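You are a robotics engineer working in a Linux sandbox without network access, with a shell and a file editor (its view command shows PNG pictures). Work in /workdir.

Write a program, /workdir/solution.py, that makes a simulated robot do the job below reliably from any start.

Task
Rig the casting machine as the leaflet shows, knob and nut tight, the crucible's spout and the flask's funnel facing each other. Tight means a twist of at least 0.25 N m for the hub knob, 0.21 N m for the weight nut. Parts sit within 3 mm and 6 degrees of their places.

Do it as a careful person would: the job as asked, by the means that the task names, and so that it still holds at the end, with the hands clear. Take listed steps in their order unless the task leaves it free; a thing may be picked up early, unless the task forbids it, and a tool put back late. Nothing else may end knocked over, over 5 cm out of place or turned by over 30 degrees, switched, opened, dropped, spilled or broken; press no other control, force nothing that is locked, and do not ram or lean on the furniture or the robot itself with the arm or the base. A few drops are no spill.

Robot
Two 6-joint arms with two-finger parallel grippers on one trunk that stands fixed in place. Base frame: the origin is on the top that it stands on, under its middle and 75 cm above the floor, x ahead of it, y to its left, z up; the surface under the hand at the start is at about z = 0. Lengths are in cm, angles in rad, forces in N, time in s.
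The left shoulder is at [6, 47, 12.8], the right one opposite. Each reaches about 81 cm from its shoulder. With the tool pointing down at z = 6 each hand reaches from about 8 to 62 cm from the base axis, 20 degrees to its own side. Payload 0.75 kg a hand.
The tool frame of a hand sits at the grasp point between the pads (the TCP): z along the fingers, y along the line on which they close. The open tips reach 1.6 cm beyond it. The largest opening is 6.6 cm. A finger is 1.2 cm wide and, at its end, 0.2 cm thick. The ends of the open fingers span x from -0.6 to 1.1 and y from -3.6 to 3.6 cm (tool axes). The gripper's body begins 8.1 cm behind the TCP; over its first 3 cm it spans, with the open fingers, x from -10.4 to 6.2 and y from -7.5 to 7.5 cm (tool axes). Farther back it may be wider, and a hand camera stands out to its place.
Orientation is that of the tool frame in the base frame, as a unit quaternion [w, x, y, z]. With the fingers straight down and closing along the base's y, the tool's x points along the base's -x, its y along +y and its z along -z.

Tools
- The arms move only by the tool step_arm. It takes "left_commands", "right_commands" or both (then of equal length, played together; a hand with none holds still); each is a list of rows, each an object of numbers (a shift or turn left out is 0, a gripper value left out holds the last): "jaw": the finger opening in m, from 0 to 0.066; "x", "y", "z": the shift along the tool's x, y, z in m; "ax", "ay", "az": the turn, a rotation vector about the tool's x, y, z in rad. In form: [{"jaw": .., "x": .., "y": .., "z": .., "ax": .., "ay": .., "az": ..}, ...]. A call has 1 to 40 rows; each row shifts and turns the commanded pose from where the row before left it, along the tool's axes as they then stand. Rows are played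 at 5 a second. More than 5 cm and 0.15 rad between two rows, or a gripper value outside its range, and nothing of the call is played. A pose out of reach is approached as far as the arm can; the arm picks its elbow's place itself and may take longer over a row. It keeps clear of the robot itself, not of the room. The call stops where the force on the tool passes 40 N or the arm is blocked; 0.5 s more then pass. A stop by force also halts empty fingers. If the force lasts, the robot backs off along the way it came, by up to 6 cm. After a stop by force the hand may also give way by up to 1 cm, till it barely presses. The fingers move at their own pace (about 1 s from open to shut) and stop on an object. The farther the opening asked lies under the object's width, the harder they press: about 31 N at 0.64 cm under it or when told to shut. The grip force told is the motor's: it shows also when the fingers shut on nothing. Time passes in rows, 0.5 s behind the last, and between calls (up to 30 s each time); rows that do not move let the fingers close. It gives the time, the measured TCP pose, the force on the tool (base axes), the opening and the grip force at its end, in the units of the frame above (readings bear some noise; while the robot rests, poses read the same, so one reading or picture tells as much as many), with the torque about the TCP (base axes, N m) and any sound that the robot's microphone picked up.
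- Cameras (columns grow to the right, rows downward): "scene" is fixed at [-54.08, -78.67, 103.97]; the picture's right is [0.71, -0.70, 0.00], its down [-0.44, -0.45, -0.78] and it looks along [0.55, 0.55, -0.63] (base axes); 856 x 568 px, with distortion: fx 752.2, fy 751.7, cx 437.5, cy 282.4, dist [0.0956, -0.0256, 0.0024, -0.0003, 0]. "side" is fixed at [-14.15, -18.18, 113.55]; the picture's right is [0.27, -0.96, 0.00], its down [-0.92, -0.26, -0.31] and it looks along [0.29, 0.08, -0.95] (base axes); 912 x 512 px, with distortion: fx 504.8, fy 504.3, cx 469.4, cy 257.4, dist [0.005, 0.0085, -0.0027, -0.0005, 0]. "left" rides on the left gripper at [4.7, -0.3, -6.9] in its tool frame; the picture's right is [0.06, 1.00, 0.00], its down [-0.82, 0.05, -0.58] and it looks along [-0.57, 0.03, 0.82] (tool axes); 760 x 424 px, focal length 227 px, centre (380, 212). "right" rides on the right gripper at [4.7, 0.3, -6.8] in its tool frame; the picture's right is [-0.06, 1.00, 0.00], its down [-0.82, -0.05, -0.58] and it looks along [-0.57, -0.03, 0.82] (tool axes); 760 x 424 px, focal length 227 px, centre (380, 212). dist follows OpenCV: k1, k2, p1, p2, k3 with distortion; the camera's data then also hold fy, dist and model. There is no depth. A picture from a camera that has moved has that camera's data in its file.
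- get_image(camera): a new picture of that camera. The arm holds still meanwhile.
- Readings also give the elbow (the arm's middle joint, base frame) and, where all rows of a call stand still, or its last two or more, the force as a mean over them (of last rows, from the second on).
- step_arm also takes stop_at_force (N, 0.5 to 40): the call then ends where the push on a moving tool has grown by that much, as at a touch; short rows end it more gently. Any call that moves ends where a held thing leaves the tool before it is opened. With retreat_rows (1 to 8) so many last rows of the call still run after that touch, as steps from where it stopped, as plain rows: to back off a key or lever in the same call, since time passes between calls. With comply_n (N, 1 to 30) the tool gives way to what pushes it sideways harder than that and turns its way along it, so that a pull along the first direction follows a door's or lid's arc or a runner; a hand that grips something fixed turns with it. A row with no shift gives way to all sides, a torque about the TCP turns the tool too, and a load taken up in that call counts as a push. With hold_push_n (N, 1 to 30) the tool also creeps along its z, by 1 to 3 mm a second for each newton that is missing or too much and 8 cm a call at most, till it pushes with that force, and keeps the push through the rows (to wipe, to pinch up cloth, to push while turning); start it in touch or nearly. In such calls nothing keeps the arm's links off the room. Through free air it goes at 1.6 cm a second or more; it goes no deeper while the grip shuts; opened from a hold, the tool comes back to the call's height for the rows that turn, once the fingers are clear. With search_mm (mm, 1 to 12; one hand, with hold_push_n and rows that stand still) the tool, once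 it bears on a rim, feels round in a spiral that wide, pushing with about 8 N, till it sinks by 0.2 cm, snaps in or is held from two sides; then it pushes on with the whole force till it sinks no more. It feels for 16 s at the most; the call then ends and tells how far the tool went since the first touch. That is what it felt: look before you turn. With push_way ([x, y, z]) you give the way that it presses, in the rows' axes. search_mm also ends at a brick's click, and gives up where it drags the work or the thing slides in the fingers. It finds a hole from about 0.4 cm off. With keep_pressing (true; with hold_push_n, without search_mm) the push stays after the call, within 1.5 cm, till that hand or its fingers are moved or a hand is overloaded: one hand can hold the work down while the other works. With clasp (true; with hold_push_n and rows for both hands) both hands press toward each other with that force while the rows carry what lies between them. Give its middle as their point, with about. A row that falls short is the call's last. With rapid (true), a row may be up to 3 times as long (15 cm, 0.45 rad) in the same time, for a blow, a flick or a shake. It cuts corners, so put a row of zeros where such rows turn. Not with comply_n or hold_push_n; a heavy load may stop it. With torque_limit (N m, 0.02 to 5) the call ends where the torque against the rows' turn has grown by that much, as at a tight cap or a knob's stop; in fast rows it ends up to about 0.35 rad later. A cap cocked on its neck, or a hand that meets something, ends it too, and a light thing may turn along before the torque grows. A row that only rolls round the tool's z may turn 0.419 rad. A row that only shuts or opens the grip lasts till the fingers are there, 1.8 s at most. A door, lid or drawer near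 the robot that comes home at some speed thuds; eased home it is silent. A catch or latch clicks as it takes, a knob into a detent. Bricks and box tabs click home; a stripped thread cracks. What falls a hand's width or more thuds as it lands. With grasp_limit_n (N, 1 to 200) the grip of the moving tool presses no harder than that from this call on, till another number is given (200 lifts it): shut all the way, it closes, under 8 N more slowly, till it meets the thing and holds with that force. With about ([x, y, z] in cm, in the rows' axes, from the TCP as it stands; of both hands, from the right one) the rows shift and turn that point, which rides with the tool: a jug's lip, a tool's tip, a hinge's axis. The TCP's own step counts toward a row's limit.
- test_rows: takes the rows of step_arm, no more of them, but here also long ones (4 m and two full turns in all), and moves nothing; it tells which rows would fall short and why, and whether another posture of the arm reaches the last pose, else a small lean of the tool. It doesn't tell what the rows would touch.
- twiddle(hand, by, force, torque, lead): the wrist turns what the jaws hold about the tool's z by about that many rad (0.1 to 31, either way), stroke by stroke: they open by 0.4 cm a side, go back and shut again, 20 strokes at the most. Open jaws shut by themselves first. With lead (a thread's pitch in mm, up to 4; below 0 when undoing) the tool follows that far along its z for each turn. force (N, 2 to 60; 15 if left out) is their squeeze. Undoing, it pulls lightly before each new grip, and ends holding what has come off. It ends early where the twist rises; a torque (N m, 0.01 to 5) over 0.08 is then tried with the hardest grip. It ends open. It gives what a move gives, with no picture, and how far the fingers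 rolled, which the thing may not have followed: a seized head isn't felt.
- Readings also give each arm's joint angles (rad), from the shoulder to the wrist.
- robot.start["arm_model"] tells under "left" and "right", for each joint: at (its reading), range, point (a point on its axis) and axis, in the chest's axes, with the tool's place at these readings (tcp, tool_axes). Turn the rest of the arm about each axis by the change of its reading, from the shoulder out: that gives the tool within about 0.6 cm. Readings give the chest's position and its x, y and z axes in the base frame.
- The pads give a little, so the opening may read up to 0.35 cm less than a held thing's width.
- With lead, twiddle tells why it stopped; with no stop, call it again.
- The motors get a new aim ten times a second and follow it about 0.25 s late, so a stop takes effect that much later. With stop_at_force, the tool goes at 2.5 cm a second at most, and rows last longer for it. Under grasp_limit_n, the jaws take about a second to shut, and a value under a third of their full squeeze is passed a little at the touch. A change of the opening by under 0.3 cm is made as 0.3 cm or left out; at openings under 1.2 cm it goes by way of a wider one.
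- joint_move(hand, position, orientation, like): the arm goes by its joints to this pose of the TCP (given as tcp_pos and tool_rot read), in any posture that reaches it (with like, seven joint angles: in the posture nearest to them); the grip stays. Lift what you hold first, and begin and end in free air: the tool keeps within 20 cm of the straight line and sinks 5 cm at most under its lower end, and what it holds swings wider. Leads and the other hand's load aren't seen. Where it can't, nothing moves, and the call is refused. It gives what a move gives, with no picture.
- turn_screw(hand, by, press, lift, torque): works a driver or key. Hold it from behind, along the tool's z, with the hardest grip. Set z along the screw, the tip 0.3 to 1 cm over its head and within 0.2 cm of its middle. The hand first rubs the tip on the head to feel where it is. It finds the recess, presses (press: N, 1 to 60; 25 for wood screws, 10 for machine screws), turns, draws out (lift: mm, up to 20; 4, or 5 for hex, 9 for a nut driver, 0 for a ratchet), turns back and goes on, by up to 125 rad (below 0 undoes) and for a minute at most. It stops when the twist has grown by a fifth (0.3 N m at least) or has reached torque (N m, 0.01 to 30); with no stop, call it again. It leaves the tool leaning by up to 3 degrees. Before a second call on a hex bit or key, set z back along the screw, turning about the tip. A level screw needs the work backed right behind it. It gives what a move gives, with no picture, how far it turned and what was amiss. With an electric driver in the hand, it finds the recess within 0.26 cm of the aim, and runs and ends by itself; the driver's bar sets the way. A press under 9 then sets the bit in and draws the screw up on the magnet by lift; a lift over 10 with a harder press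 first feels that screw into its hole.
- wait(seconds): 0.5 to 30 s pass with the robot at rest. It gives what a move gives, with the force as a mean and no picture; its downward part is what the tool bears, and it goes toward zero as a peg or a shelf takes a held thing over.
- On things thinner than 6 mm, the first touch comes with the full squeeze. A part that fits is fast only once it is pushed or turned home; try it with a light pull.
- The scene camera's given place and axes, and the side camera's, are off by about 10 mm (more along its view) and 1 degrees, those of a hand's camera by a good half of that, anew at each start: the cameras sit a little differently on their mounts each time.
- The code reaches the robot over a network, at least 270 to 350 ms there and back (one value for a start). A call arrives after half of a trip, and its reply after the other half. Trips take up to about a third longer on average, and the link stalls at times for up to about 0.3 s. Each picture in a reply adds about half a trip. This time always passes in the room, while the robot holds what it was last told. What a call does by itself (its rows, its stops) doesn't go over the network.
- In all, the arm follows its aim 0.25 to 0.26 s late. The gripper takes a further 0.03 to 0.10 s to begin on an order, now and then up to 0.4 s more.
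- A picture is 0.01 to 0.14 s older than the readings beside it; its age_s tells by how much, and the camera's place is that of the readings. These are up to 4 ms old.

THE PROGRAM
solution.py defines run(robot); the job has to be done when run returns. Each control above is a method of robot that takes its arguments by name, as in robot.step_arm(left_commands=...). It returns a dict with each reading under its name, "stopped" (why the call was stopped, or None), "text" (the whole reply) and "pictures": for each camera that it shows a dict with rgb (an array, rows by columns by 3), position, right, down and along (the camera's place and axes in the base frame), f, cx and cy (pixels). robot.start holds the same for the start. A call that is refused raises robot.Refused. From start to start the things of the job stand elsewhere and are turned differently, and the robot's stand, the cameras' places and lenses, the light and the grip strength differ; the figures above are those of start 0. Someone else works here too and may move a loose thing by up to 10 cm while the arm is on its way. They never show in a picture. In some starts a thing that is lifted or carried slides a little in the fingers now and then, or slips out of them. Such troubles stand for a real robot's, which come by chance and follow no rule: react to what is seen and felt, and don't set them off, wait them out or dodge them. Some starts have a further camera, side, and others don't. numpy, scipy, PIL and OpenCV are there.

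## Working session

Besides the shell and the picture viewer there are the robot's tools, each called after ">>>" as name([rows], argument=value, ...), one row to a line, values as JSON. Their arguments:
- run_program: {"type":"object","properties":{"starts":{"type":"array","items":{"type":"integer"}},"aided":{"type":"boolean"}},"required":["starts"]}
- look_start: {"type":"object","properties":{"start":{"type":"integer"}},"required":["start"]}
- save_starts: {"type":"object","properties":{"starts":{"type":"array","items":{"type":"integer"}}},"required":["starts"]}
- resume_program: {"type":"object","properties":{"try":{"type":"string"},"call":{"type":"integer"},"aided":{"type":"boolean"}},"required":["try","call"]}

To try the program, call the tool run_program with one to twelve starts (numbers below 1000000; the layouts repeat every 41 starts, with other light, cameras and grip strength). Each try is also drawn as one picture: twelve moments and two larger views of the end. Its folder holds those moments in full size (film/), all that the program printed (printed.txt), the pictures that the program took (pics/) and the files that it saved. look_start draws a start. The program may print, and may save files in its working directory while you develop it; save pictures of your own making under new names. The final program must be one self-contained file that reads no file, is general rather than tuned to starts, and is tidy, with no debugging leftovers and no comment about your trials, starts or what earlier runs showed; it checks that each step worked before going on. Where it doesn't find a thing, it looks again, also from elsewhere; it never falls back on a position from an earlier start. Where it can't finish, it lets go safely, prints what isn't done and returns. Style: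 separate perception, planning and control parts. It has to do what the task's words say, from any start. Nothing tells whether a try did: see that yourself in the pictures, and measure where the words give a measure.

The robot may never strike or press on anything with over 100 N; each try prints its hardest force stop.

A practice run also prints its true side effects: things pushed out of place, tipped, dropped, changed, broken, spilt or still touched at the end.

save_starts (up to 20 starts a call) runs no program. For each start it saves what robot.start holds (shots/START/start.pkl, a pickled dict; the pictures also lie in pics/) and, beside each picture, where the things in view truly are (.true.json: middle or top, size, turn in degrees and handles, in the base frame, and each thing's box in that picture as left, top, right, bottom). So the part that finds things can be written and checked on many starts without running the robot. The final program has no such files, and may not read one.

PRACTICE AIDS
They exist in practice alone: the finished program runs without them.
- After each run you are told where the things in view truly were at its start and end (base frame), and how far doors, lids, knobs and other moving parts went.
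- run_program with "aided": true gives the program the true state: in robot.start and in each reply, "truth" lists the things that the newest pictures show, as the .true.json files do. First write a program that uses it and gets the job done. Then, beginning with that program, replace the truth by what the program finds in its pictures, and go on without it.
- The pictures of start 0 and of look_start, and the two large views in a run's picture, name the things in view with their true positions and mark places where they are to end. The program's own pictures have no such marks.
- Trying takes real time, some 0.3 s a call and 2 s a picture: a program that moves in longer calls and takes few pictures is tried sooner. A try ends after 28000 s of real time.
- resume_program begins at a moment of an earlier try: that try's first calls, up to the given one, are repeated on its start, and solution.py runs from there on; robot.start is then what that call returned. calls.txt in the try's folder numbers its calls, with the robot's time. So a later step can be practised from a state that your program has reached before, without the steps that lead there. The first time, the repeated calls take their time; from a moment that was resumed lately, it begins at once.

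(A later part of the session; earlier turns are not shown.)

```bash
cd /workdir; cat > dump.py <<'E'
import json,glob,pickle,numpy as np
for s in range(40):
    things={}
    for f in glob.glob(f'shots/{s}/pics/*.true.json'):
        for t in json.load(open(f))['things']:
            things[(t['name'],tuple(t['centre']))]=t
    d=pickle.load(open(f'shots/{s}/start.pkl','rb'))
    print('==',s, {c:(p['rgb'].shape[:2],round(p['f']),np.round(p['position']).tolist()) for c,p in d['pictures'].items()}, d['left_tcp_pos'], d['right_tcp_pos'],d['left_elbow'])
    if s<6:
      for k in sorted(things):
        t=things[k]; print('   ',t['name'],t['centre'],t['size'],t['yaw'],t['tilt'],t['foot_top_z'],{a:b for a,b in t.items() if a not in('name','centre','size','yaw','tilt','foot_top_z','box')})
E
python3 dump.py
```

```text
== 0 {'scene': ((568, 856), 752, [-54.0, -79.0, 104.0]), 'right': ((424, 760), 227, [27.0, -14.0, 32.0]), 'left': ((424, 760), 227, [28.0, 12.0, 32.0]), 'side': ((512, 912), 505, [-14.0, -18.0, 114.0])} [33.02, 12.67, 25.02] [32.12, -14.47, 25.09] [15.01, 35.5, 39.69]
    arm rest [21.9, 5.7, 0.6] [21.2, 5.0, 1.2] -82.0 0 [0.0, 1.2] {}
    casting arm [30.5, -2.2, 4.9] [32.0, 5.4, 7.4] -170.0 0 [1.1, 8.6] {}
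    casting machine leaflet [61.4, -1.6, 13.3] [42.0, 19.3, 26.5] -90.0 0 [0.0, 26.5] {}
    counterweight [13.7, 21.7, 0.7] [4.6, 4.6, 1.4] -9.0 0 [0.0, 1.4] {}
    counterweight [30.8, 18.3, 0.7] [4.6, 4.6, 1.4] -105.0 0 [0.0, 1.4] {}
    counterweight [38.4, 37.1, 1.7] [4.6, 4.6, 1.4] 7.0 0 [1.0, 2.4] {}
    crucible [43.9, -16.0, 1.9] [6.3, 4.8, 3.7] 21.0 0 [0.0, 3.7] {}
    crucible carriage [46.3, -34.6, 0.9] [4.8, 4.8, 1.8] 40.0 0 [0.0, 1.8] {}
    flask chock [34.5, -18.0, 1.2] [4.4, 5.2, 2.4] -90.0 0 [0.0, 2.4] {}
    flask cradle [2.3, -12.3, 1.4] [4.8, 5.2, 2.7] -60.0 0 [0.0, 2.7] {}
    hub knob [28.8, 30.5, 1.5] [4.0, 4.0, 2.2] 110.0 44 [-1.1, 4.1] {}
    plaster flask [27.4, -14.1, 2.5] [5.5, 5.0, 5.0] -104.0 0 [0.0, 5.0] {}
    stop rod [44.2, 39.7, 6.0] [1.4, 1.4, 10.0] -97.0 0 [1.0, 11.0] {}
    thick washer [45.6, 34.0, 1.4] [3.0, 3.0, 0.8] 72.0 0 [1.0, 1.8] {}
    weight board [33.8, 37.5, 1.5] [13.0, 25.0, 3.0] -97.0 0 [0.0, 3.0] {}
    weight nut [30.4, 10.9, 1.2] [3.0, 3.0, 1.6] 88.0 40 [-0.8, 3.2] {}
== 1 {'scene': ((568, 856), 742, [-32.0, -50.0, 73.0]), 'right': ((424, 760), 227, [26.0, -18.0, 32.0]), 'left': ((424, 760), 227, [24.0, 2.0, 32.0]), 'side': ((512, 912), 643, [17.0, 1.0, 113.0])} [28.67, 2.93, 24.87] [30.45, -17.91, 25.13] [16.11, 27.4, 34.0]
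    arm rest [23.1, -11.1, 0.6] [21.2, 5.0, 1.2] -102.0 0 [0.0, 1.2] {}
    casting arm [19.5, -11.1, 4.4] [32.0, 5.4, 7.4] 63.0 3 [0.0, 8.8] {}
    casting machine leaflet [61.9, -3.5, 13.3] [42.0, 19.3, 26.5] -90.0 0 [0.0, 26.5] {}
    counterweight [14.5, 22.8, 0.7] [4.6, 4.6, 1.4] 4.0 0 [0.0, 1.4] {}
    counterweight [24.9, 18.1, 1.7] [4.6, 4.6, 1.4] 104.0 0 [1.0, 2.4] {}
    counterweight [45.9, 21.1, 1.7] [4.6, 4.6, 1.4] -7.0 0 [1.0, 2.4] {}
    crucible [45.6, -12.6, 1.9] [6.3, 4.8, 3.7] -52.0 0 [0.0, 3.7] {}
    crucible carriage [46.6, -32.4, 0.9] [4.8, 4.8, 1.8] -70.0 0 [0.0, 1.8] {}
    flask chock [34.5, -28.0, 1.2] [4.4, 5.2, 2.4] -90.0 0 [0.0, 2.4] {}
    flask cradle [23.0, -34.8, 1.4] [4.8, 5.2, 2.7] -120.0 0 [0.0, 2.7] {}
    hub knob [32.4, 34.8, 1.1] [4.0, 4.0, 2.2] -3.0 0 [0.0, 2.2] {}
    plaster flask [43.6, -23.1, 2.5] [5.5, 5.0, 5.0] -138.0 0 [0.0, 5.0] {}
    stop rod [45.5, 27.0, 6.0] [1.4, 1.4, 10.0] -90.0 0 [1.0, 11.0] {}
    thick washer [26.0, 35.2, 0.4] [3.0, 3.0, 0.8] -73.0 0 [0.0, 0.8] {}
    weight board [35.5, 23.5, 1.5] [13.0, 25.0, 3.0] -90.0 0 [0.0, 3.0] {}
    weight nut [41.4, 41.0, 0.8] [3.0, 3.0, 1.6] -110.0 0 [0.0, 1.6] {}
== 2 {'scene': ((568, 856), 718, [-36.0, -46.0, 80.0]), 'right': ((424, 760), 227, [30.0, -7.0, 32.0]), 'left': ((424, 760), 227, [26.0, 17.0, 32.0]), 'side': ((512, 912), 619, [-11.0, 13.0, 112.0])} [30.96, 17.16, 25.06] [34.41, -7.48, 24.93] [12.09, 39.71, 41.89]
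    arm rest [15.8, 16.1, 0.6] [21.2, 5.0, 1.2] -86.0 0 [0.0, 1.2] {}
    casting arm [11.4, 16.0, 3.7] [32.0, 5.4, 7.4] 94.0 0 [0.0, 7.4] {}
    casting machine leaflet [56.9, 11.5, 13.3] [42.0, 19.3, 26.5] -90.0 0 [0.0, 26.5] {}
    counterweight [19.8, 39.2, 1.7] [4.6, 4.6, 1.4] -164.0 0 [1.0, 2.4] {}
    counterweight [23.9, 20.6, 0.7] [4.6, 4.6, 1.4] 171.0 0 [0.0, 1.4] {}
    counterweight [27.7, 28.2, 0.7] [4.6, 4.6, 1.4] 51.0 0 [0.0, 1.4] {}
    crucible [42.0, -21.8, 1.9] [6.3, 4.8, 3.7] -82.0 0 [0.0, 3.7] {}
    crucible carriage [9.2, -18.9, 0.9] [4.8, 4.8, 1.8] 34.0 0 [0.0, 1.8] {}
    flask chock [29.5, -13.0, 1.2] [4.4, 5.2, 2.4] -90.0 0 [0.0, 2.4] {}
    flask cradle [31.8, -3.4, 1.4] [4.8, 5.2, 2.7] -123.0 0 [0.0, 2.7] {}
    hub knob [42.0, 21.1, 1.1] [4.0, 4.0, 2.2] -110.0 0 [0.0, 2.2] {}
    plaster flask [26.8, -29.7, 2.5] [5.5, 5.0, 5.0] -139.0 0 [0.0, 5.0] {}
    stop rod [40.5, 42.0, 6.0] [1.4, 1.4, 10.0] -90.0 0 [1.0, 11.0] {}
    thick washer [49.0, 46.4, 0.4] [3.0, 3.0, 0.8] 100.0 0 [0.0, 0.8] {}
    weight board [30.5, 38.5, 1.5] [13.0, 25.0, 3.0] -90.0 0 [0.0, 3.0] {}
    weight nut [39.5, 27.7, 0.8] [3.0, 3.0, 1.6] 51.0 0 [0.0, 1.6] {}
== 3 {'scene': ((568, 856), 612, [19.0, -82.0, 63.0]), 'right': ((424, 760), 227, [26.0, -18.0, 32.0]), 'left': ((424, 760), 227, [30.0, 8.0, 32.0]), 'side': ((512, 912), 523, [5.0, 20.0, 105.0])} [34.18, 8.77, 24.93] [30.23, -18.24, 25.12] [17.31, 31.61, 36.7]
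    arm rest [26.8, -5.6, 0.6] [21.2, 5.0, 1.2] -69.0 0 [0.0, 1.2] {}
    casting arm [23.5, -11.2, 4.3] [32.0, 5.4, 7.4] 96.0 2 [0.0, 8.7] {}
    casting machine leaflet [61.9, -5.0, 13.3] [42.0, 19.3, 26.5] -91.0 0 [0.0, 26.5] {}
    counterweight [15.9, 29.1, 0.7] [4.6, 4.6, 1.4] 102.0 0 [0.0, 1.4] {}
    counterweight [33.2, 11.0, 0.7] [4.6, 4.6, 1.4] -56.0 0 [0.0, 1.4] {}
    counterweight [53.7, 21.5, 0.7] [4.6, 4.6, 1.4] 81.0 0 [0.0, 1.4] {}
    crucible [43.4, -10.5, 1.9] [6.3, 4.8, 3.7] -180.0 0 [0.0, 3.7] {}
    crucible carriage [13.0, -31.6, 0.9] [4.8, 4.8, 1.8] -89.0 0 [0.0, 1.8] {}
    flask chock [34.5, -28.0, 1.2] [4.4, 5.2, 2.4] -90.0 0 [0.0, 2.4] {}
    flask cradle [35.2, -40.4, 1.4] [4.8, 5.2, 2.7] -20.0 0 [0.0, 2.7] {}
    hub knob [44.6, 36.7, 1.1] [4.0, 4.0, 2.2] 81.0 0 [0.0, 2.2] {}
    plaster flask [44.1, -23.3, 2.5] [5.5, 5.0, 5.0] -73.0 0 [0.0, 5.0] {}
    stop rod [46.5, 26.7, 6.0] [1.4, 1.4, 10.0] -93.0 0 [1.0, 11.0] {}
    thick washer [45.3, 8.2, 0.4] [3.0, 3.0, 0.8] 155.0 0 [0.0, 0.8] {}
    weight board [36.3, 23.7, 1.5] [13.0, 25.0, 3.0] -93.0 0 [0.0, 3.0] {}
    weight nut [23.6, 12.3, 0.8] [3.0, 3.0, 1.6] 36.0 0 [0.0, 1.6] {}
== 4 {'scene': ((568, 856), 752, [43.0, -109.0, 86.0]), 'right': ((424, 760), 227, [27.0, -27.0, 40.0]), 'left': ((424, 760), 227, [24.0, 2.0, 32.0]), 'side': ((512, 912), 700, [-25.0, -24.0, 143.0])} [28.86, 1.8, 25.24] [31.47, -27.61, 32.61] [16.89, 25.49, 31.59]
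    arm rest [16.6, 4.4, 0.6] [21.2, 5.0, 1.2] -77.0 0 [0.0, 1.2] {}
    casting arm [17.6, -4.1, 4.9] [32.0, 5.4, 7.4] -73.0 0 [1.1, 8.7] {}
    casting machine leaflet [56.1, -4.0, 13.3] [42.0, 19.3, 26.5] -91.0 0 [0.0, 26.5] {}
    counterweight [8.7, 31.9, 0.7] [4.6, 4.6, 1.4] -91.0 0 [0.0, 1.4] {}
    counterweight [36.4, 44.6, 0.7] [4.6, 4.6, 1.4] -136.0 0 [0.0, 1.4] {}
    counterweight [40.1, 12.7, 0.7] [4.6, 4.6, 1.4] 25.0 0 [0.0, 1.4] {}
    crucible [38.0, -21.6, 1.9] [6.3, 4.8, 3.7] 32.0 0 [0.0, 3.7] {}
    crucible carriage [19.4, -28.3, 0.9] [4.8, 4.8, 1.8] 94.0 0 [0.0, 1.8] {}
    flask chock [29.5, -23.0, 1.2] [4.4, 5.2, 2.4] -90.0 0 [0.0, 2.4] {}
    flask cradle [30.8, -41.9, 1.4] [4.8, 5.2, 2.7] 81.0 0 [0.0, 2.7] {}
    hub knob [36.3, 26.4, 2.1] [4.0, 4.0, 2.2] -171.0 0 [1.0, 3.2] {}
    plaster flask [40.1, -11.2, 2.5] [5.5, 5.0, 5.0] 0.0 0 [0.0, 5.0] {}
    stepped stick [32.0, -51.5, 8.0] [3.4, 3.4, 13.9] -90.0 0 [1.0, 14.9] {}
    stop rod [40.5, 32.0, 6.0] [1.4, 1.4, 10.0] -90.0 0 [1.0, 11.0] {}
    thick washer [41.4, 5.0, 0.4] [3.0, 3.0, 0.8] -89.0 0 [0.0, 0.8] {}
    weight nut [19.6, 29.9, 1.8] [3.0, 3.0, 1.6] 177.0 0 [1.0, 2.6] {}
== 5 {'scene': ((568, 856), 752, [-61.0, 107.0, 119.0]), 'right': ((424, 760), 227, [30.0, -7.0, 32.0]), 'left': ((424, 760), 227, [29.0, 24.0, 32.0]), 'side': ((512, 912), 541, [55.0, 12.0, 106.0])} [33.82, 24.6, 25.14] [34.44, -7.22, 24.95] [10.91, 43.1, 42.72]
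    arm rest [23.0, 6.5, 0.6] [21.2, 5.0, 1.2] -90.0 0 [0.0, 1.2] {}
    casting arm [20.7, 21.6, 3.7] [32.0, 5.4, 7.4] 177.0 0 [0.0, 7.4] {}
    casting machine leaflet [61.9, 6.5, 13.3] [42.0, 19.3, 26.5] -90.0 0 [0.0, 26.5] {}
    counterweight [22.1, -2.3, 1.7] [4.6, 4.6, 1.4] 149.0 19 [0.1, 3.4] {}
    counterweight [24.6, 43.0, 0.7] [4.6, 4.6, 1.4] -13.0 0 [0.0, 1.4] {}
    counterweight [33.5, 47.6, 0.7] [4.6, 4.6, 1.4] 151.0 0 [0.0, 1.4] {}
    crucible [26.7, -32.1, 1.9] [6.3, 4.8, 3.7] 128.0 0 [0.0, 3.7] {}
    crucible carriage [10.1, -17.6, 0.9] [4.8, 4.8, 1.8] -155.0 0 [0.0, 1.8] {}
    flask chock [34.5, -18.0, 1.2] [4.4, 5.2, 2.4] -90.0 0 [0.0, 2.4] {}
    flask cradle [32.0, -10.2, 1.4] [4.8, 5.2, 2.7] -136.0 0 [0.0, 2.7] {}
    hub knob [46.7, 20.2, 1.1] [4.0, 4.0, 2.2] -76.0 0 [0.0, 2.2] {}
    plaster flask [46.5, -19.5, 2.5] [5.5, 5.0, 5.0] -2.0 0 [0.0, 5.0] {}
    stop rod [45.5, 37.0, 6.0] [1.4, 1.4, 10.0] -90.0 0 [1.0, 11.0] {}
    thick washer [36.8, -2.7, 0.4] [3.0, 3.0, 0.8] -5.0 0 [0.0, 0.8] {}
    weight board [35.5, 33.5, 1.5] [13.0, 25.0, 3.0] -90.0 0 [0.0, 3.0] {}
    weight nut [56.7, 35.3, 0.8] [3.0, 3.0, 1.6] -17.0 0 [0.0, 1.6] {}
== 6 {'scene': ((568, 856), 752, [-22.0, -70.0, 114.0]), 'right': ((424, 760), 227, [33.0, -30.0, 32.0]), 'left': ((424, 760), 227, [24.0, 6.0, 34.0]), 'side': ((512, 912), 700, [-8.0, 34.0, 139.0])} [28.14, 6.71, 27.47] [37.17, -29.92, 25.16] [14.7, 31.09, 37.4]
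== 7 {'scene': ((568, 856), 752, [-4.0, 97.0, 98.0]), 'right': ((424, 760), 227, [25.0, -18.0, 32.0]), 'left': ((424, 760), 227, [30.0, 6.0, 32.0]), 'side': ((512, 912), 700, [-85.0, 131.0, 153.0])} [34.83, 5.84, 24.91] [30.05, -18.69, 25.14] [19.41, 27.89, 32.51]
== 8 {'scene': ((568, 856), 593, [33.0, 85.0, 71.0]), 'right': ((424, 760), 227, [24.0, -21.0, 38.0]), 'left': ((424, 760), 227, [23.0, 8.0, 36.0]), 'side': ((512, 912), 562, [-11.0, -1.0, 111.0])} [27.72, 8.32, 28.56] [28.38, -21.1, 30.55] [14.11, 32.6, 38.61]
== 9 {'scene': ((568, 856), 689, [-28.0, -42.0, 80.0]), 'right': ((424, 760), 227, [32.0, -25.0, 32.0]), 'left': ((424, 760), 227, [30.0, 6.0, 32.0]), 'side': ((512, 912), 700, [-14.0, 20.0, 139.0])} [34.63, 6.71, 24.92] [36.95, -25.49, 25.08] [18.71, 29.21, 34.19]
== 10 {'scene': ((568, 856), 585, [54.0, -46.0, 92.0]), 'right': ((424, 760), 227, [22.0, -12.0, 36.0]), 'left': ((424, 760), 227, [27.0, 16.0, 36.0]), 'side': ((512, 912), 570, [8.0, 23.0, 108.0])} [31.32, 16.48, 28.8] [26.13, -12.23, 29.18] [12.99, 38.58, 41.4]
== 11 {'scene': ((568, 856), 752, [-55.0, -75.0, 82.0]), 'right': ((424, 760), 227, [32.0, -35.0, 36.0]), 'left': ((424, 760), 227, [24.0, 2.0, 32.0]), 'side': ((512, 912), 700, [6.0, -0.0, 109.0])} [28.71, 2.4, 24.92] [36.53, -35.25, 29.37] [16.4, 26.48, 33.01]
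== 12 {'scene': ((568, 856), 752, [-33.0, -45.0, 68.0]), 'right': ((424, 760), 227, [30.0, -5.0, 32.0]), 'left': ((424, 760), 227, [26.0, 18.0, 32.0]), 'side': ((512, 912), 700, [35.0, -10.0, 144.0])} [30.28, 18.35, 25.11] [34.77, -5.66, 25.19] [11.19, 40.8, 42.3]
== 13 {'scene': ((568, 856), 619, [27.0, 86.0, 64.0]), 'right': ((424, 760), 227, [29.0, -9.0, 32.0]), 'left': ((424, 760), 227, [26.0, 18.0, 32.0]), 'side': ((512, 912), 700, [-12.0, 23.0, 142.0])} [30.54, 17.9, 25.08] [33.97, -9.09, 24.92] [11.5, 40.41, 42.19]
== 14 {'scene': ((568, 856), 715, [-24.0, -55.0, 76.0]), 'right': ((424, 760), 227, [26.0, -18.0, 32.0]), 'left': ((424, 760), 227, [24.0, 4.0, 35.0]), 'side': ((512, 912), 664, [59.0, -7.0, 106.0])} [28.56, 4.61, 28.27] [30.35, -17.95, 25.1] [16.41, 27.49, 34.0]
== 15 {'scene': ((568, 856), 650, [-29.0, -55.0, 75.0]), 'right': ((424, 760), 227, [32.0, -27.0, 32.0]), 'left': ((424, 760), 227, [24.0, 3.0, 32.0]), 'side': ((512, 912), 600, [4.0, -5.0, 112.0])} [28.59, 3.67, 24.96] [36.41, -27.84, 25.11] [15.7, 28.39, 35.08]
== 16 {'scene': ((568, 856), 752, [-25.0, -63.0, 114.0]), 'right': ((424, 760), 227, [22.0, -10.0, 36.0]), 'left': ((424, 760), 227, [27.0, 15.0, 32.0]), 'side': ((512, 912), 700, [-6.0, 28.0, 142.0])} [31.88, 15.29, 25.01] [26.8, -10.61, 29.15] [13.42, 38.0, 41.11]
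== 17 {'scene': ((568, 856), 632, [-23.0, -51.0, 63.0]), 'right': ((424, 760), 227, [28.0, -13.0, 32.0]), 'left': ((424, 760), 227, [28.0, 13.0, 32.0]), 'side': ((512, 912), 683, [0.0, 20.0, 108.0])} [32.52, 13.95, 25.03] [32.54, -13.54, 25.01] [14.2, 36.72, 40.39]
== 18 {'scene': ((568, 856), 520, [51.0, 68.0, 89.0]), 'right': ((424, 760), 227, [25.0, -19.0, 36.0]), 'left': ((424, 760), 227, [24.0, 5.0, 36.0]), 'side': ((512, 912), 700, [-42.0, 76.0, 113.0])} [28.39, 5.63, 29.13] [29.57, -19.42, 29.05] [15.99, 28.52, 35.11]
== 19 {'scene': ((568, 856), 525, [30.0, 87.0, 73.0]), 'right': ((424, 760), 227, [30.0, -7.0, 32.0]), 'left': ((424, 760), 227, [26.0, 17.0, 32.0]), 'side': ((512, 912), 662, [-8.0, 23.0, 106.0])} [30.89, 17.18, 25.13] [34.48, -7.0, 24.9] [12.0, 39.82, 41.92]
== 20 {'scene': ((568, 856), 752, [-51.0, 116.0, 118.0]), 'right': ((424, 760), 227, [30.0, -30.0, 32.0]), 'left': ((424, 760), 227, [24.0, 3.0, 34.0]), 'side': ((512, 912), 556, [-7.0, -2.0, 108.0])} [28.63, 3.49, 26.97] [34.86, -30.15, 25.2] [16.59, 26.72, 33.09]
== 21 {'scene': ((568, 856), 520, [57.0, 65.0, 80.0]), 'right': ((424, 760), 227, [29.0, -12.0, 32.0]), 'left': ((424, 760), 227, [27.0, 15.0, 32.0]), 'side': ((512, 912), 577, [6.0, 30.0, 107.0])} [31.61, 15.86, 25.07] [33.16, -11.91, 25.05] [13.0, 38.5, 41.4]
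== 22 {'scene': ((568, 856), 678, [-16.0, -40.0, 92.0]), 'right': ((424, 760), 227, [30.0, -23.0, 32.0]), 'left': ((424, 760), 227, [28.0, 13.0, 32.0]), 'side': ((512, 912), 700, [47.0, -20.0, 143.0])} [32.71, 13.29, 25.0] [34.96, -22.85, 25.09] [14.61, 36.11, 40.11]
== 23 {'scene': ((568, 856), 694, [-15.0, 44.0, 97.0]), 'right': ((424, 760), 227, [25.0, -35.0, 37.0]), 'left': ((424, 760), 227, [35.0, 47.0, 36.0]), 'side': ((512, 912), 578, [-9.0, -13.0, 111.0])} [39.65, 46.86, 29.14] [29.2, -35.81, 29.84] [10.7, 47.01, 43.01]
== 24 {'scene': ((568, 856), 752, [-22.0, 100.0, 150.0]), 'right': ((424, 760), 227, [25.0, -29.0, 40.0]), 'left': ((424, 760), 227, [24.0, 3.0, 32.0]), 'side': ((512, 912), 700, [-8.0, 1.0, 148.0])} [28.65, 3.67, 24.95] [29.69, -29.51, 33.24] [15.82, 28.4, 35.0]
== 25 {'scene': ((568, 856), 752, [-28.0, 92.0, 149.0]), 'right': ((424, 760), 227, [29.0, -25.0, 32.0]), 'left': ((424, 760), 227, [24.0, 3.0, 32.0]), 'side': ((512, 912), 683, [12.0, 4.0, 110.0])} [28.53, 3.94, 24.91] [33.38, -25.28, 25.18] [15.6, 28.7, 35.41]
== 26 {'scene': ((568, 856), 575, [58.0, -46.0, 90.0]), 'right': ((424, 760), 227, [26.0, -17.0, 32.0]), 'left': ((424, 760), 227, [23.0, 8.0, 35.0]), 'side': ((512, 912), 700, [8.0, 22.0, 111.0])} [27.69, 8.24, 28.32] [30.79, -17.25, 25.13] [14.0, 32.58, 38.6]
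== 27 {'scene': ((568, 856), 579, [58.0, 80.0, 71.0]), 'right': ((424, 760), 227, [26.0, -18.0, 32.0]), 'left': ((424, 760), 227, [30.0, 6.0, 32.0]), 'side': ((512, 912), 529, [-9.0, 2.0, 112.0])} [34.65, 6.74, 24.91] [30.15, -18.4, 25.15] [18.7, 29.19, 34.2]
== 28 {'scene': ((568, 856), 609, [-30.0, -57.0, 64.0]), 'right': ((424, 760), 227, [26.0, -17.0, 32.0]), 'left': ((424, 760), 227, [30.0, 7.0, 32.0]), 'side': ((512, 912), 700, [-30.0, 16.0, 134.0])} [34.47, 7.68, 24.96] [30.84, -17.23, 25.14] [18.0, 30.4, 35.5]
== 29 {'scene': ((568, 856), 752, [-39.0, -47.0, 88.0]), 'right': ((424, 760), 227, [25.0, -47.0, 39.0]), 'left': ((424, 760), 227, [30.0, 42.0, 37.0]), 'side': ((512, 912), 474, [-2.0, -10.0, 123.0])} [34.58, 42.56, 30.2] [30.01, -46.98, 32.43] [6.1, 47.01, 43.4]
== 30 {'scene': ((568, 856), 752, [28.0, 120.0, 93.0]), 'right': ((424, 760), 227, [27.0, -15.0, 35.0]), 'left': ((424, 760), 227, [27.0, 16.0, 32.0]), 'side': ((512, 912), 553, [3.0, 11.0, 111.0])} [31.35, 16.35, 25.08] [31.74, -15.5, 28.09] [12.6, 38.98, 41.58]
== 31 {'scene': ((568, 856), 624, [61.0, -45.0, 81.0]), 'right': ((424, 760), 227, [27.0, -16.0, 32.0]), 'left': ((424, 760), 227, [23.0, 9.0, 36.0]), 'side': ((512, 912), 700, [-17.0, 38.0, 136.0])} [27.37, 9.31, 28.81] [31.22, -16.51, 25.11] [13.51, 33.72, 39.3]
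== 32 {'scene': ((568, 856), 688, [-10.0, -61.0, 86.0]), 'right': ((424, 760), 227, [27.0, -16.0, 34.0]), 'left': ((424, 760), 227, [29.0, 11.0, 32.0]), 'side': ((512, 912), 672, [-9.0, -26.0, 147.0])} [33.33, 11.71, 25.0] [31.51, -15.98, 27.21] [15.59, 34.61, 39.09]
== 33 {'scene': ((568, 856), 752, [-76.0, 99.0, 113.0]), 'right': ((424, 760), 227, [25.0, -29.0, 41.0]), 'left': ((424, 760), 227, [25.0, 47.0, 39.0]), 'side': ((512, 912), 680, [4.0, 4.0, 112.0])} [30.03, 47.12, 32.37] [29.6, -29.61, 34.4] [1.8, 47.0, 43.09]
== 34 {'scene': ((568, 856), 752, [-57.0, -108.0, 122.0]), 'right': ((424, 760), 227, [35.0, -36.0, 32.0]), 'left': ((424, 760), 227, [35.0, 47.0, 31.0]), 'side': ((512, 912), 488, [29.0, 17.0, 112.0])} [39.54, 46.89, 24.44] [39.77, -36.54, 25.13] [9.99, 47.0, 43.11]
== 35 {'scene': ((568, 856), 627, [35.0, -75.0, 68.0]), 'right': ((424, 760), 227, [26.0, -18.0, 32.0]), 'left': ((424, 760), 227, [30.0, 7.0, 32.0]), 'side': ((512, 912), 534, [-8.0, 8.0, 103.0])} [34.54, 7.05, 24.9] [30.42, -17.93, 25.11] [18.39, 29.7, 34.7]
== 36 {'scene': ((568, 856), 549, [34.0, 86.0, 72.0]), 'right': ((424, 760), 227, [28.0, -12.0, 32.0]), 'left': ((424, 760), 227, [27.0, 15.0, 32.0]), 'side': ((512, 912), 550, [1.0, 7.0, 110.0])} [31.93, 15.17, 25.09] [32.87, -12.61, 25.06] [13.39, 37.91, 41.11]
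== 37 {'scene': ((568, 856), 752, [-67.0, 95.0, 115.0]), 'right': ((424, 760), 227, [25.0, -19.0, 38.0]), 'left': ((424, 760), 227, [30.0, 8.0, 32.0]), 'side': ((512, 912), 700, [-10.0, 19.0, 135.0])} [34.28, 8.43, 24.96] [29.52, -19.59, 30.74] [17.6, 31.19, 36.29]
== 38 {'scene': ((568, 856), 531, [7.0, 81.0, 71.0]), 'right': ((424, 760), 227, [33.0, -31.0, 32.0]), 'left': ((424, 760), 227, [30.0, 5.0, 32.0]), 'side': ((512, 912), 461, [19.0, 8.0, 112.0])} [34.92, 5.12, 24.91] [37.97, -30.9, 25.12] [20.5, 26.09, 29.8]
== 39 {'scene': ((568, 856), 599, [-23.0, -34.0, 95.0]), 'right': ((424, 760), 227, [29.0, -9.0, 32.0]), 'left': ((424, 760), 227, [26.0, 17.0, 32.0]), 'side': ((512, 912), 700, [-20.0, 24.0, 148.0])} [31.13, 16.81, 25.1] [33.82, -9.77, 24.96] [12.29, 39.4, 41.79]
```

```bash
cd /workdir; cat > mont.py <<'E'
import pickle,sys,numpy as np,cv2
def load(s): return pickle.load(open(f'shots/{s}/start.pkl','rb'))
cam=sys.argv[1]; ss=[int(a) for a in sys.argv[2:]]
ims=[]
for s in ss:
    im=load(s)['pictures'][cam]['rgb'][:,:,::-1].copy()
    cv2.putText(im,str(s),(5,25),0,0.9,(0,255,255),2); ims.append(im)
while len(ims)%2: ims.append(ims[0]*0)
cv2.imwrite('/tmp/m.png',np.vstack([np.hstack(ims[i:i+2]) for i in range(0,len(ims),2)]))
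E
python3 mont.py scene 1 12 17 28; cp /tmp/m.png /tmp/m1.png;  python3 mont.py side 1 2 3 11; cp /tmp/m.png /tmp/m2.png
```

```text
(no output)
```

View /tmp/m1.png

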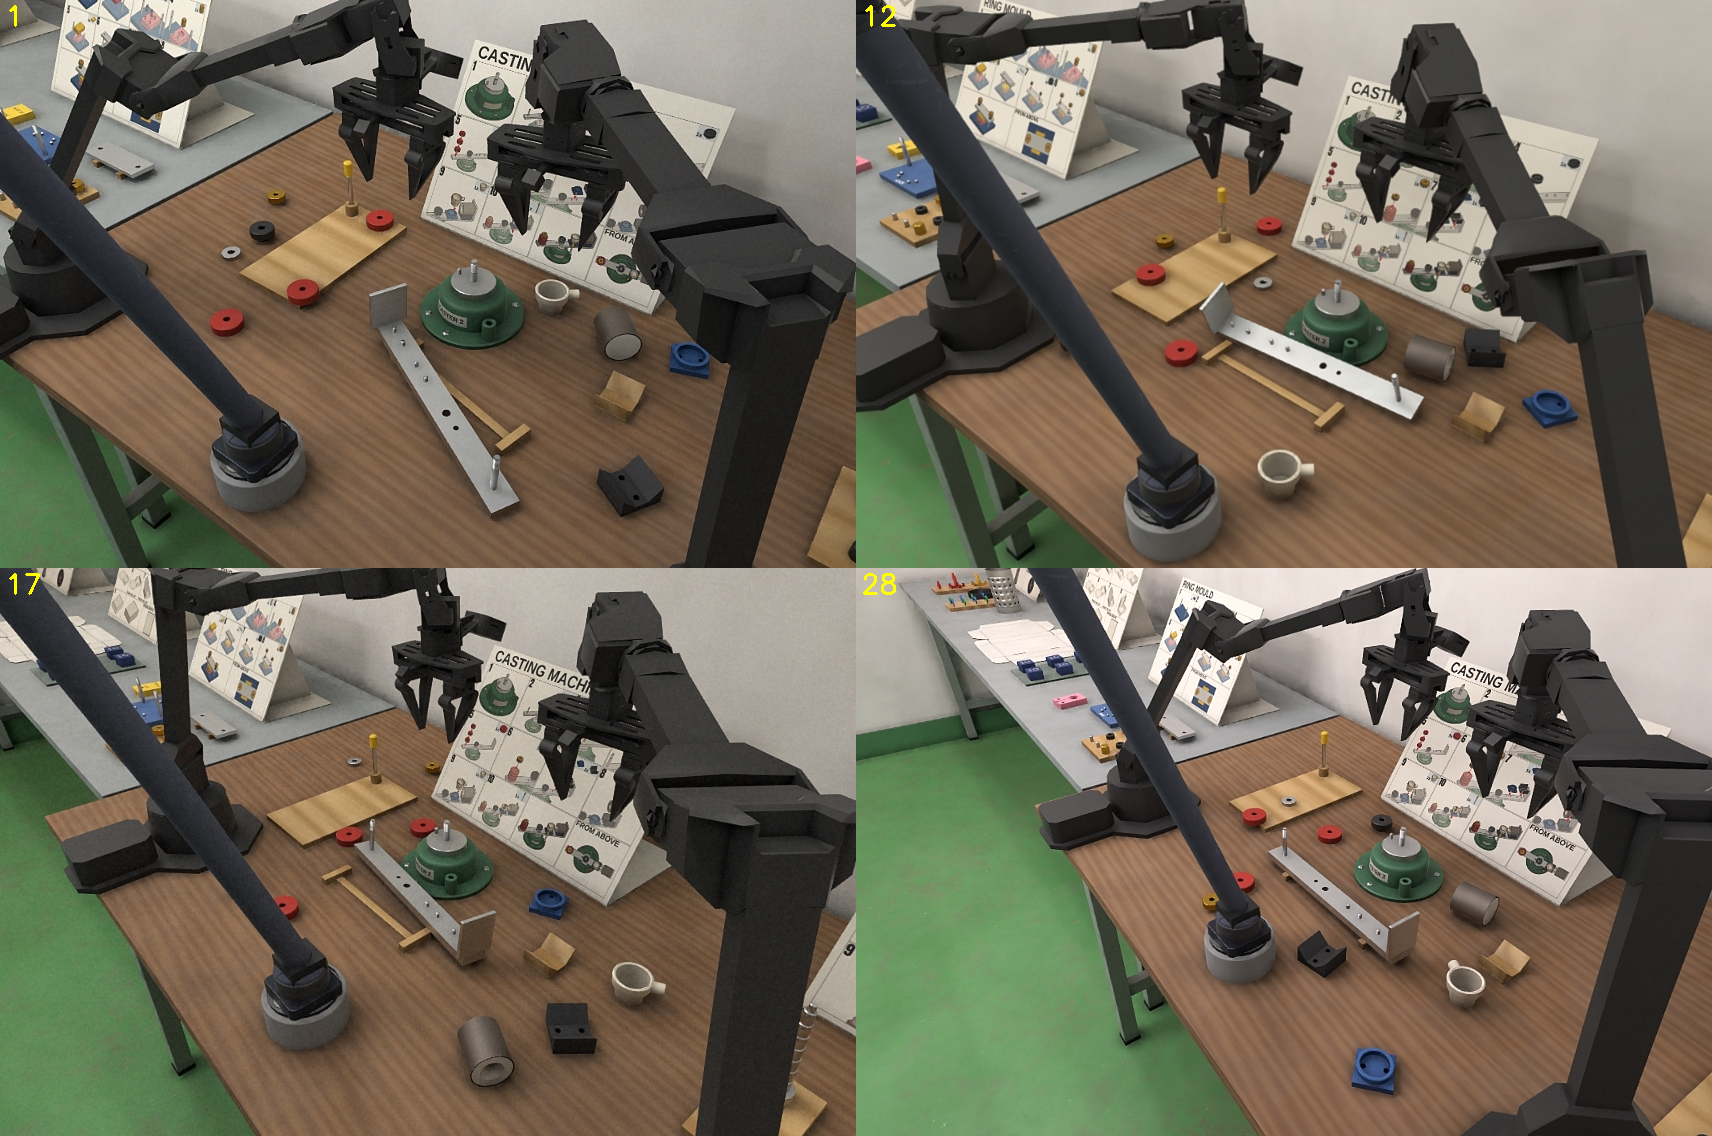

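View /tmp/m2.png

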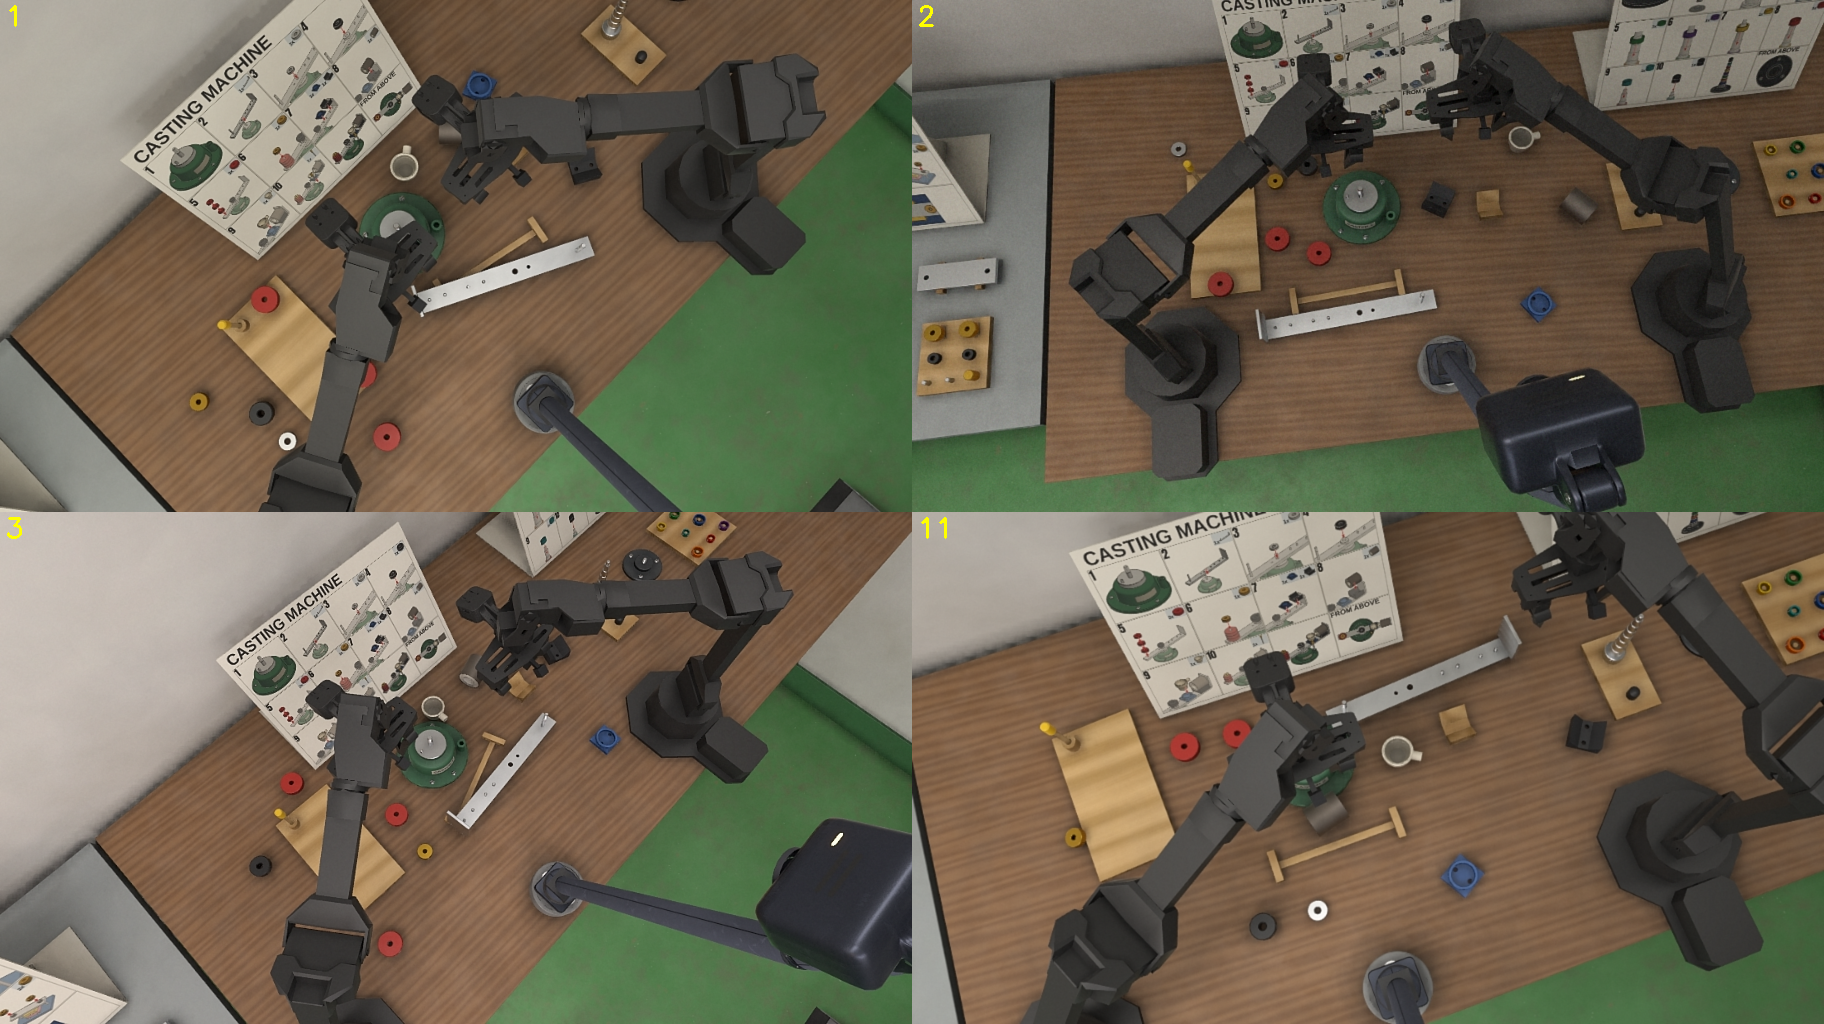

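```bash
cd /workdir; cat > solution.py <<'E'
import numpy as np, cv2, pickle
from scipy.spatial.transform import Rotation as Rot
def q2R(q): return Rot.from_quat([q[1],q[2],q[3],q[0]]).as_matrix()
DOWN=np.array([[-1,0,0],[0,1,0],[0,0,-1.]])
class Arm:
    def __init__(s,robot,side):
        s.r=robot; s.side=side; s.last=robot.start
        s.p,s.R=s.meas()
    def meas(s): return np.array(s.last[s.side+'_tcp_pos']),q2R(s.last[s.side+'_tool_rot'])
    def go(s,p,R,jaw=None,step=3.0,ang=0.12,**kw):
        p=np.array(p,float)
        rv=Rot.from_matrix(s.R.T@R).as_rotvec()
        n=int(max(1,np.ceil(np.linalg.norm(p-s.p)/step),np.ceil(np.linalg.norm(rv)/ang)))
        rows=[]; Rc=s.R.copy()
        for i in range(n):
            d=Rc.T@(p-s.p)/n/100
            row=dict(x=d[0],y=d[1],z=d[2],ax=rv[0]/n,ay=rv[1]/n,az=rv[2]/n)
            if jaw is not None: row['jaw']=jaw
            rows.append({k:float(v) for k,v in row.items()}); Rc=Rc@Rot.from_rotvec(rv/n).as_matrix()
        s.last=s.r.step_arm(**{s.side+'_commands':rows},**kw)
        s.p,s.R=p,R
        pm,Rm=s.meas()
        print(s.side,'cmd',p.round(2),'err',(pm-p).round(2),np.degrees(Rot.from_matrix(Rm@R.T).as_rotvec()).round(2),s.last['stopped'],s.last['clock'],list(s.last['pictures']))
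        return s.last
def run(robot):
    print([a for a in dir(robot) if not a.startswith('__')])
    L=Arm(robot,'left'); R=Arm(robot,'right')
    r=L.go([25,35,28],DOWN)
    print(r['text']); print(r.keys())
    tilt=Rot.from_euler('y',-np.radians(35)).as_matrix()@DOWN
    for z in (27,19.5,12):
        for y in ((12,3,-6,-15) if z!=19.5 else (-15,-6,3,12)):
            x=52+z*0.36-13
            R.go([x+1,y,z],Rot.from_euler('y',-np.radians(50)).as_matrix()@DOWN)
            r=robot.get_image(camera='right')
    print(r['text']); print(r.keys())
E
```

```text
(no output)
```

>>> run_program(starts=[1])

```text
start 1: the program ran to its end; ended at 27 s after 25 calls; force stops 0; side effects: none; picture: runs/003_start1/film.png
truly, at the start (base frame, cm): casting arm middle [19.5, -11.1, 4.4], turned 63.0 degrees; thick washer middle [26.0, 35.2, 0.4], turned -73.0 degrees; counterweight middle [14.5, 22.8, 0.7], turned 4.0 degrees; counterweight middle [45.9, 21.1, 1.7], turned -7.0 degrees; counterweight middle [24.9, 18.1, 1.7], turned 104.0 degrees; stop rod middle [45.5, 27.0, 6.0], turned -90.0 degrees; flask cradle middle [23.0, -34.8, 1.4], turned -120.0 degrees; plaster flask middle [43.6, -23.1, 2.5], turned -138.0 degrees; crucible carriage middle [46.6, -32.4, 0.9], turned -70.0 degrees; crucible middle [45.6, -12.6, 1.9], turned -52.0 degrees; hub knob middle [32.4, 34.8, 1.1], turned -3.0 degrees; weight nut middle [41.4, 41.0, 0.8], turned -110.0 degrees; flask chock middle [34.5, -28.0, 1.2], turned -90.0 degrees; arm rest middle [23.1, -11.1, 0.6], turned -102.0 degrees; weight board middle [35.5, 23.5, 1.5], turned -90.0 degrees; casting machine leaflet middle [61.9, -3.5, 13.3], turned -90.0 degrees
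truly, at the end (base frame, cm): casting arm middle [19.5, -11.1, 4.4], turned 63.0 degrees; thick washer middle [26.0, 35.2, 0.4], turned -73.0 degrees; counterweight middle [14.5, 22.8, 0.7], turned 4.0 degrees; counterweight middle [45.9, 21.1, 1.7], turned -7.0 degrees; counterweight middle [24.9, 18.1, 1.7], turned 104.0 degrees; stop rod middle [45.5, 27.0, 6.0], turned -90.0 degrees; flask cradle middle [23.0, -34.8, 1.4], turned -120.0 degrees; plaster flask middle [43.6, -23.1, 2.5], turned -138.0 degrees; crucible carriage middle [46.6, -32.4, 0.9], turned -70.0 degrees; crucible middle [45.6, -12.6, 1.9], turned -52.0 degrees; hub knob middle [32.4, 34.8, 1.1], turned -3.0 degrees; weight nut middle [41.4, 41.0, 0.8], turned -110.0 degrees; flask chock middle [34.5, -28.0, 1.2], turned -90.0 degrees; arm rest middle [23.1, -11.1, 0.6], turned -102.0 degrees; stepped stick middle [37.0, -56.5, 8.0], turned -90.0 degrees; end knob middle [29.5, -56.5, 2.0], turned -90.0 degrees
['Refused', '_answer', '_n', 'start']
left cmd [25. 35. 28.] err [0.03 0.01 0.  ] [-0.69 -0.11  0.23] None 2.9 []
clock: 2.9
left_tcp_pos: [25.03, 35.01, 28.0]
left_tool_rot: [0.001, -0.002, 1.0, -0.006]
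left_contact_force: [1.5, -0.3, 1.2]
left_ft_torque: [-0.01, 0.01, 0.05]
left_finger_gap: 6.6
left_finger_force: 0.1
left_joint angles: [0.555, -0.433, 0.0, 1.822, 0.01, 1.745, 0.559]
left_elbow: [-0.09, 50.8, 42.5]
right_tcp_pos: [30.41, -17.87, 25.13]
right_tool_rot: [-0.008, -0.003, 1.0, -0.007]
right_contact_force: [-0.3, -1.0, 0.3]
right_ft_torque: [0.02, -0.03, -0.05]
right_finger_gap: 6.6
right_finger_force: 0.1
right_joint angles: [0.871, 0.087, 0.0, 1.384, 0.003, 1.689, 0.866]
right_elbow: [11.5, -40.4, 42.2]
left joints allow a turn about the tool's z of: [3.491, -2.443]
chest position: [-0.01, 0.0, 12.8]
chest axes: [[1.0, 0.0, 0.0], [0.0, 1.0, 0.0], [0.0, 0.0, 1.0]]
dict_keys(['stopped', 'text', 'clock', 'left_tcp_pos', 'left_tool_rot', 'left_contact_force', 'left_ft_torque', 'left_finger_gap', 'left_finger_force', 'left_joint angles', 'left_elbow', 'right_tcp_pos', 'right_tool_rot', 'right_contact_force', 'right_ft_torque', 'right_finger_gap', 'right_finger_force', 'right_joint angles', 'right_elbow', "left joints allow a turn about the tool's z of", 'chest position', 'chest axes', 'pictures'])
right cmd [49.72 12.   27.  ] err [ -9.02 -14.58  -0.82] [-0.32 24.71 -0.4 ] None 5.2 []
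right cmd [49.72  3.   27.  ] err [ -9.2  -14.23  -1.35] [-0.68 24.93 -0.45] None 7.3 []
right cmd [49.72 -6.   27.  ] err [ -9.32 -14.29  -1.13] [-0.32 25.04 -0.4 ] None 9.2 []
right cmd [ 49.72 -15.    27.  ] err [ -9.17 -14.41  -0.98] [-0.11 24.93 -0.31] None 11.1 []
right cmd [ 47.02 -15.    19.5 ] err [-11.89 -14.6    0.97] [-0.16 24.93 -0.2 ] None 13.0 []
right cmd [47.02 -6.   19.5 ] err [-12.12 -15.     0.88] [-0.31 24.71 -0.15] None 14.9 []
right cmd [47.02  3.   19.5 ] err [-12.07 -14.97   0.75] [-0.57 24.71 -0.14] None 16.8 []
right cmd [47.02 12.   19.5 ] err [-12.11 -14.84   0.76] [-0.73 24.59 -0.08] None 18.7 []
right cmd [44.32 12.   12.  ] err [-14.59 -14.58   1.83] [-1.46 24.82 -0.43] None 20.6 []
right cmd [44.32  3.   12.  ] err [-15.01 -14.5    2.35] [-0.63 24.71 -0.55] None 22.5 []
right cmd [44.32 -6.   12.  ] err [-14.93 -14.53   2.64] [-0.37 24.46 -0.3 ] None 24.4 []
right cmd [ 44.32 -15.    12.  ] err [-14.84 -14.51   2.84] [-0.06 24.46 -0.15] None 26.3 []
taken
dict_keys(['stopped', 'text', 'taken', 'pictures'])
```

```bash
cd /workdir; ls runs/003_start1 runs/003_start1/*/; head -c 1500 runs/003_start1/calls.txt; cat runs/003_start1/pics/003*json; ls pics
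```

```text
runs/003_start1:
calls.txt
film
film.png
pics
printed.txt
solution.py

runs/003_start1/film/:
00_0s.png
01_0s.png
02_5s.png
03_5s.png
04_11s.png
05_11s.png
06_17s.png
07_17s.png
08_22s.png
09_22s.png
10_27s.png
11_27s.png

runs/003_start1/pics/:
000_left.json
000_left.png
000_right.json
000_right.png
000_scene.json
000_scene.png
000_side.json
000_side.png
004_right.json
004_right.png
006_right.json
006_right.png
008_right.json
008_right.png
011_right.json
011_right.png
013_right.json
013_right.png
015_right.json
015_right.png
018_right.json
018_right.png
020_right.json
020_right.png
022_right.json
022_right.png
025_right.json
025_right.png
027_right.json
027_right.png
029_right.json
029_right.png
1 2.9 s step_arm
2 5.2 s step_arm
3 5.5 s get_image
4 7.3 s step_arm
5 7.6 s get_image
6 9.2 s step_arm
7 9.5 s get_image
8 11.1 s step_arm
9 11.4 s get_image
10 13.0 s step_arm
11 13.4 s get_image
12 14.9 s step_arm
13 15.2 s get_image
14 16.8 s step_arm
15 17.1 s get_image
16 18.7 s step_arm
17 19.0 s get_image
18 20.6 s step_arm
19 20.9 s get_image
20 22.5 s step_arm
21 22.8 s get_image
22 24.4 s step_arm
23 24.7 s get_image
24 26.3 s step_arm
25 26.6 s get_imagecat: 'runs/003_start1/pics/003*json': No such file or directory
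```

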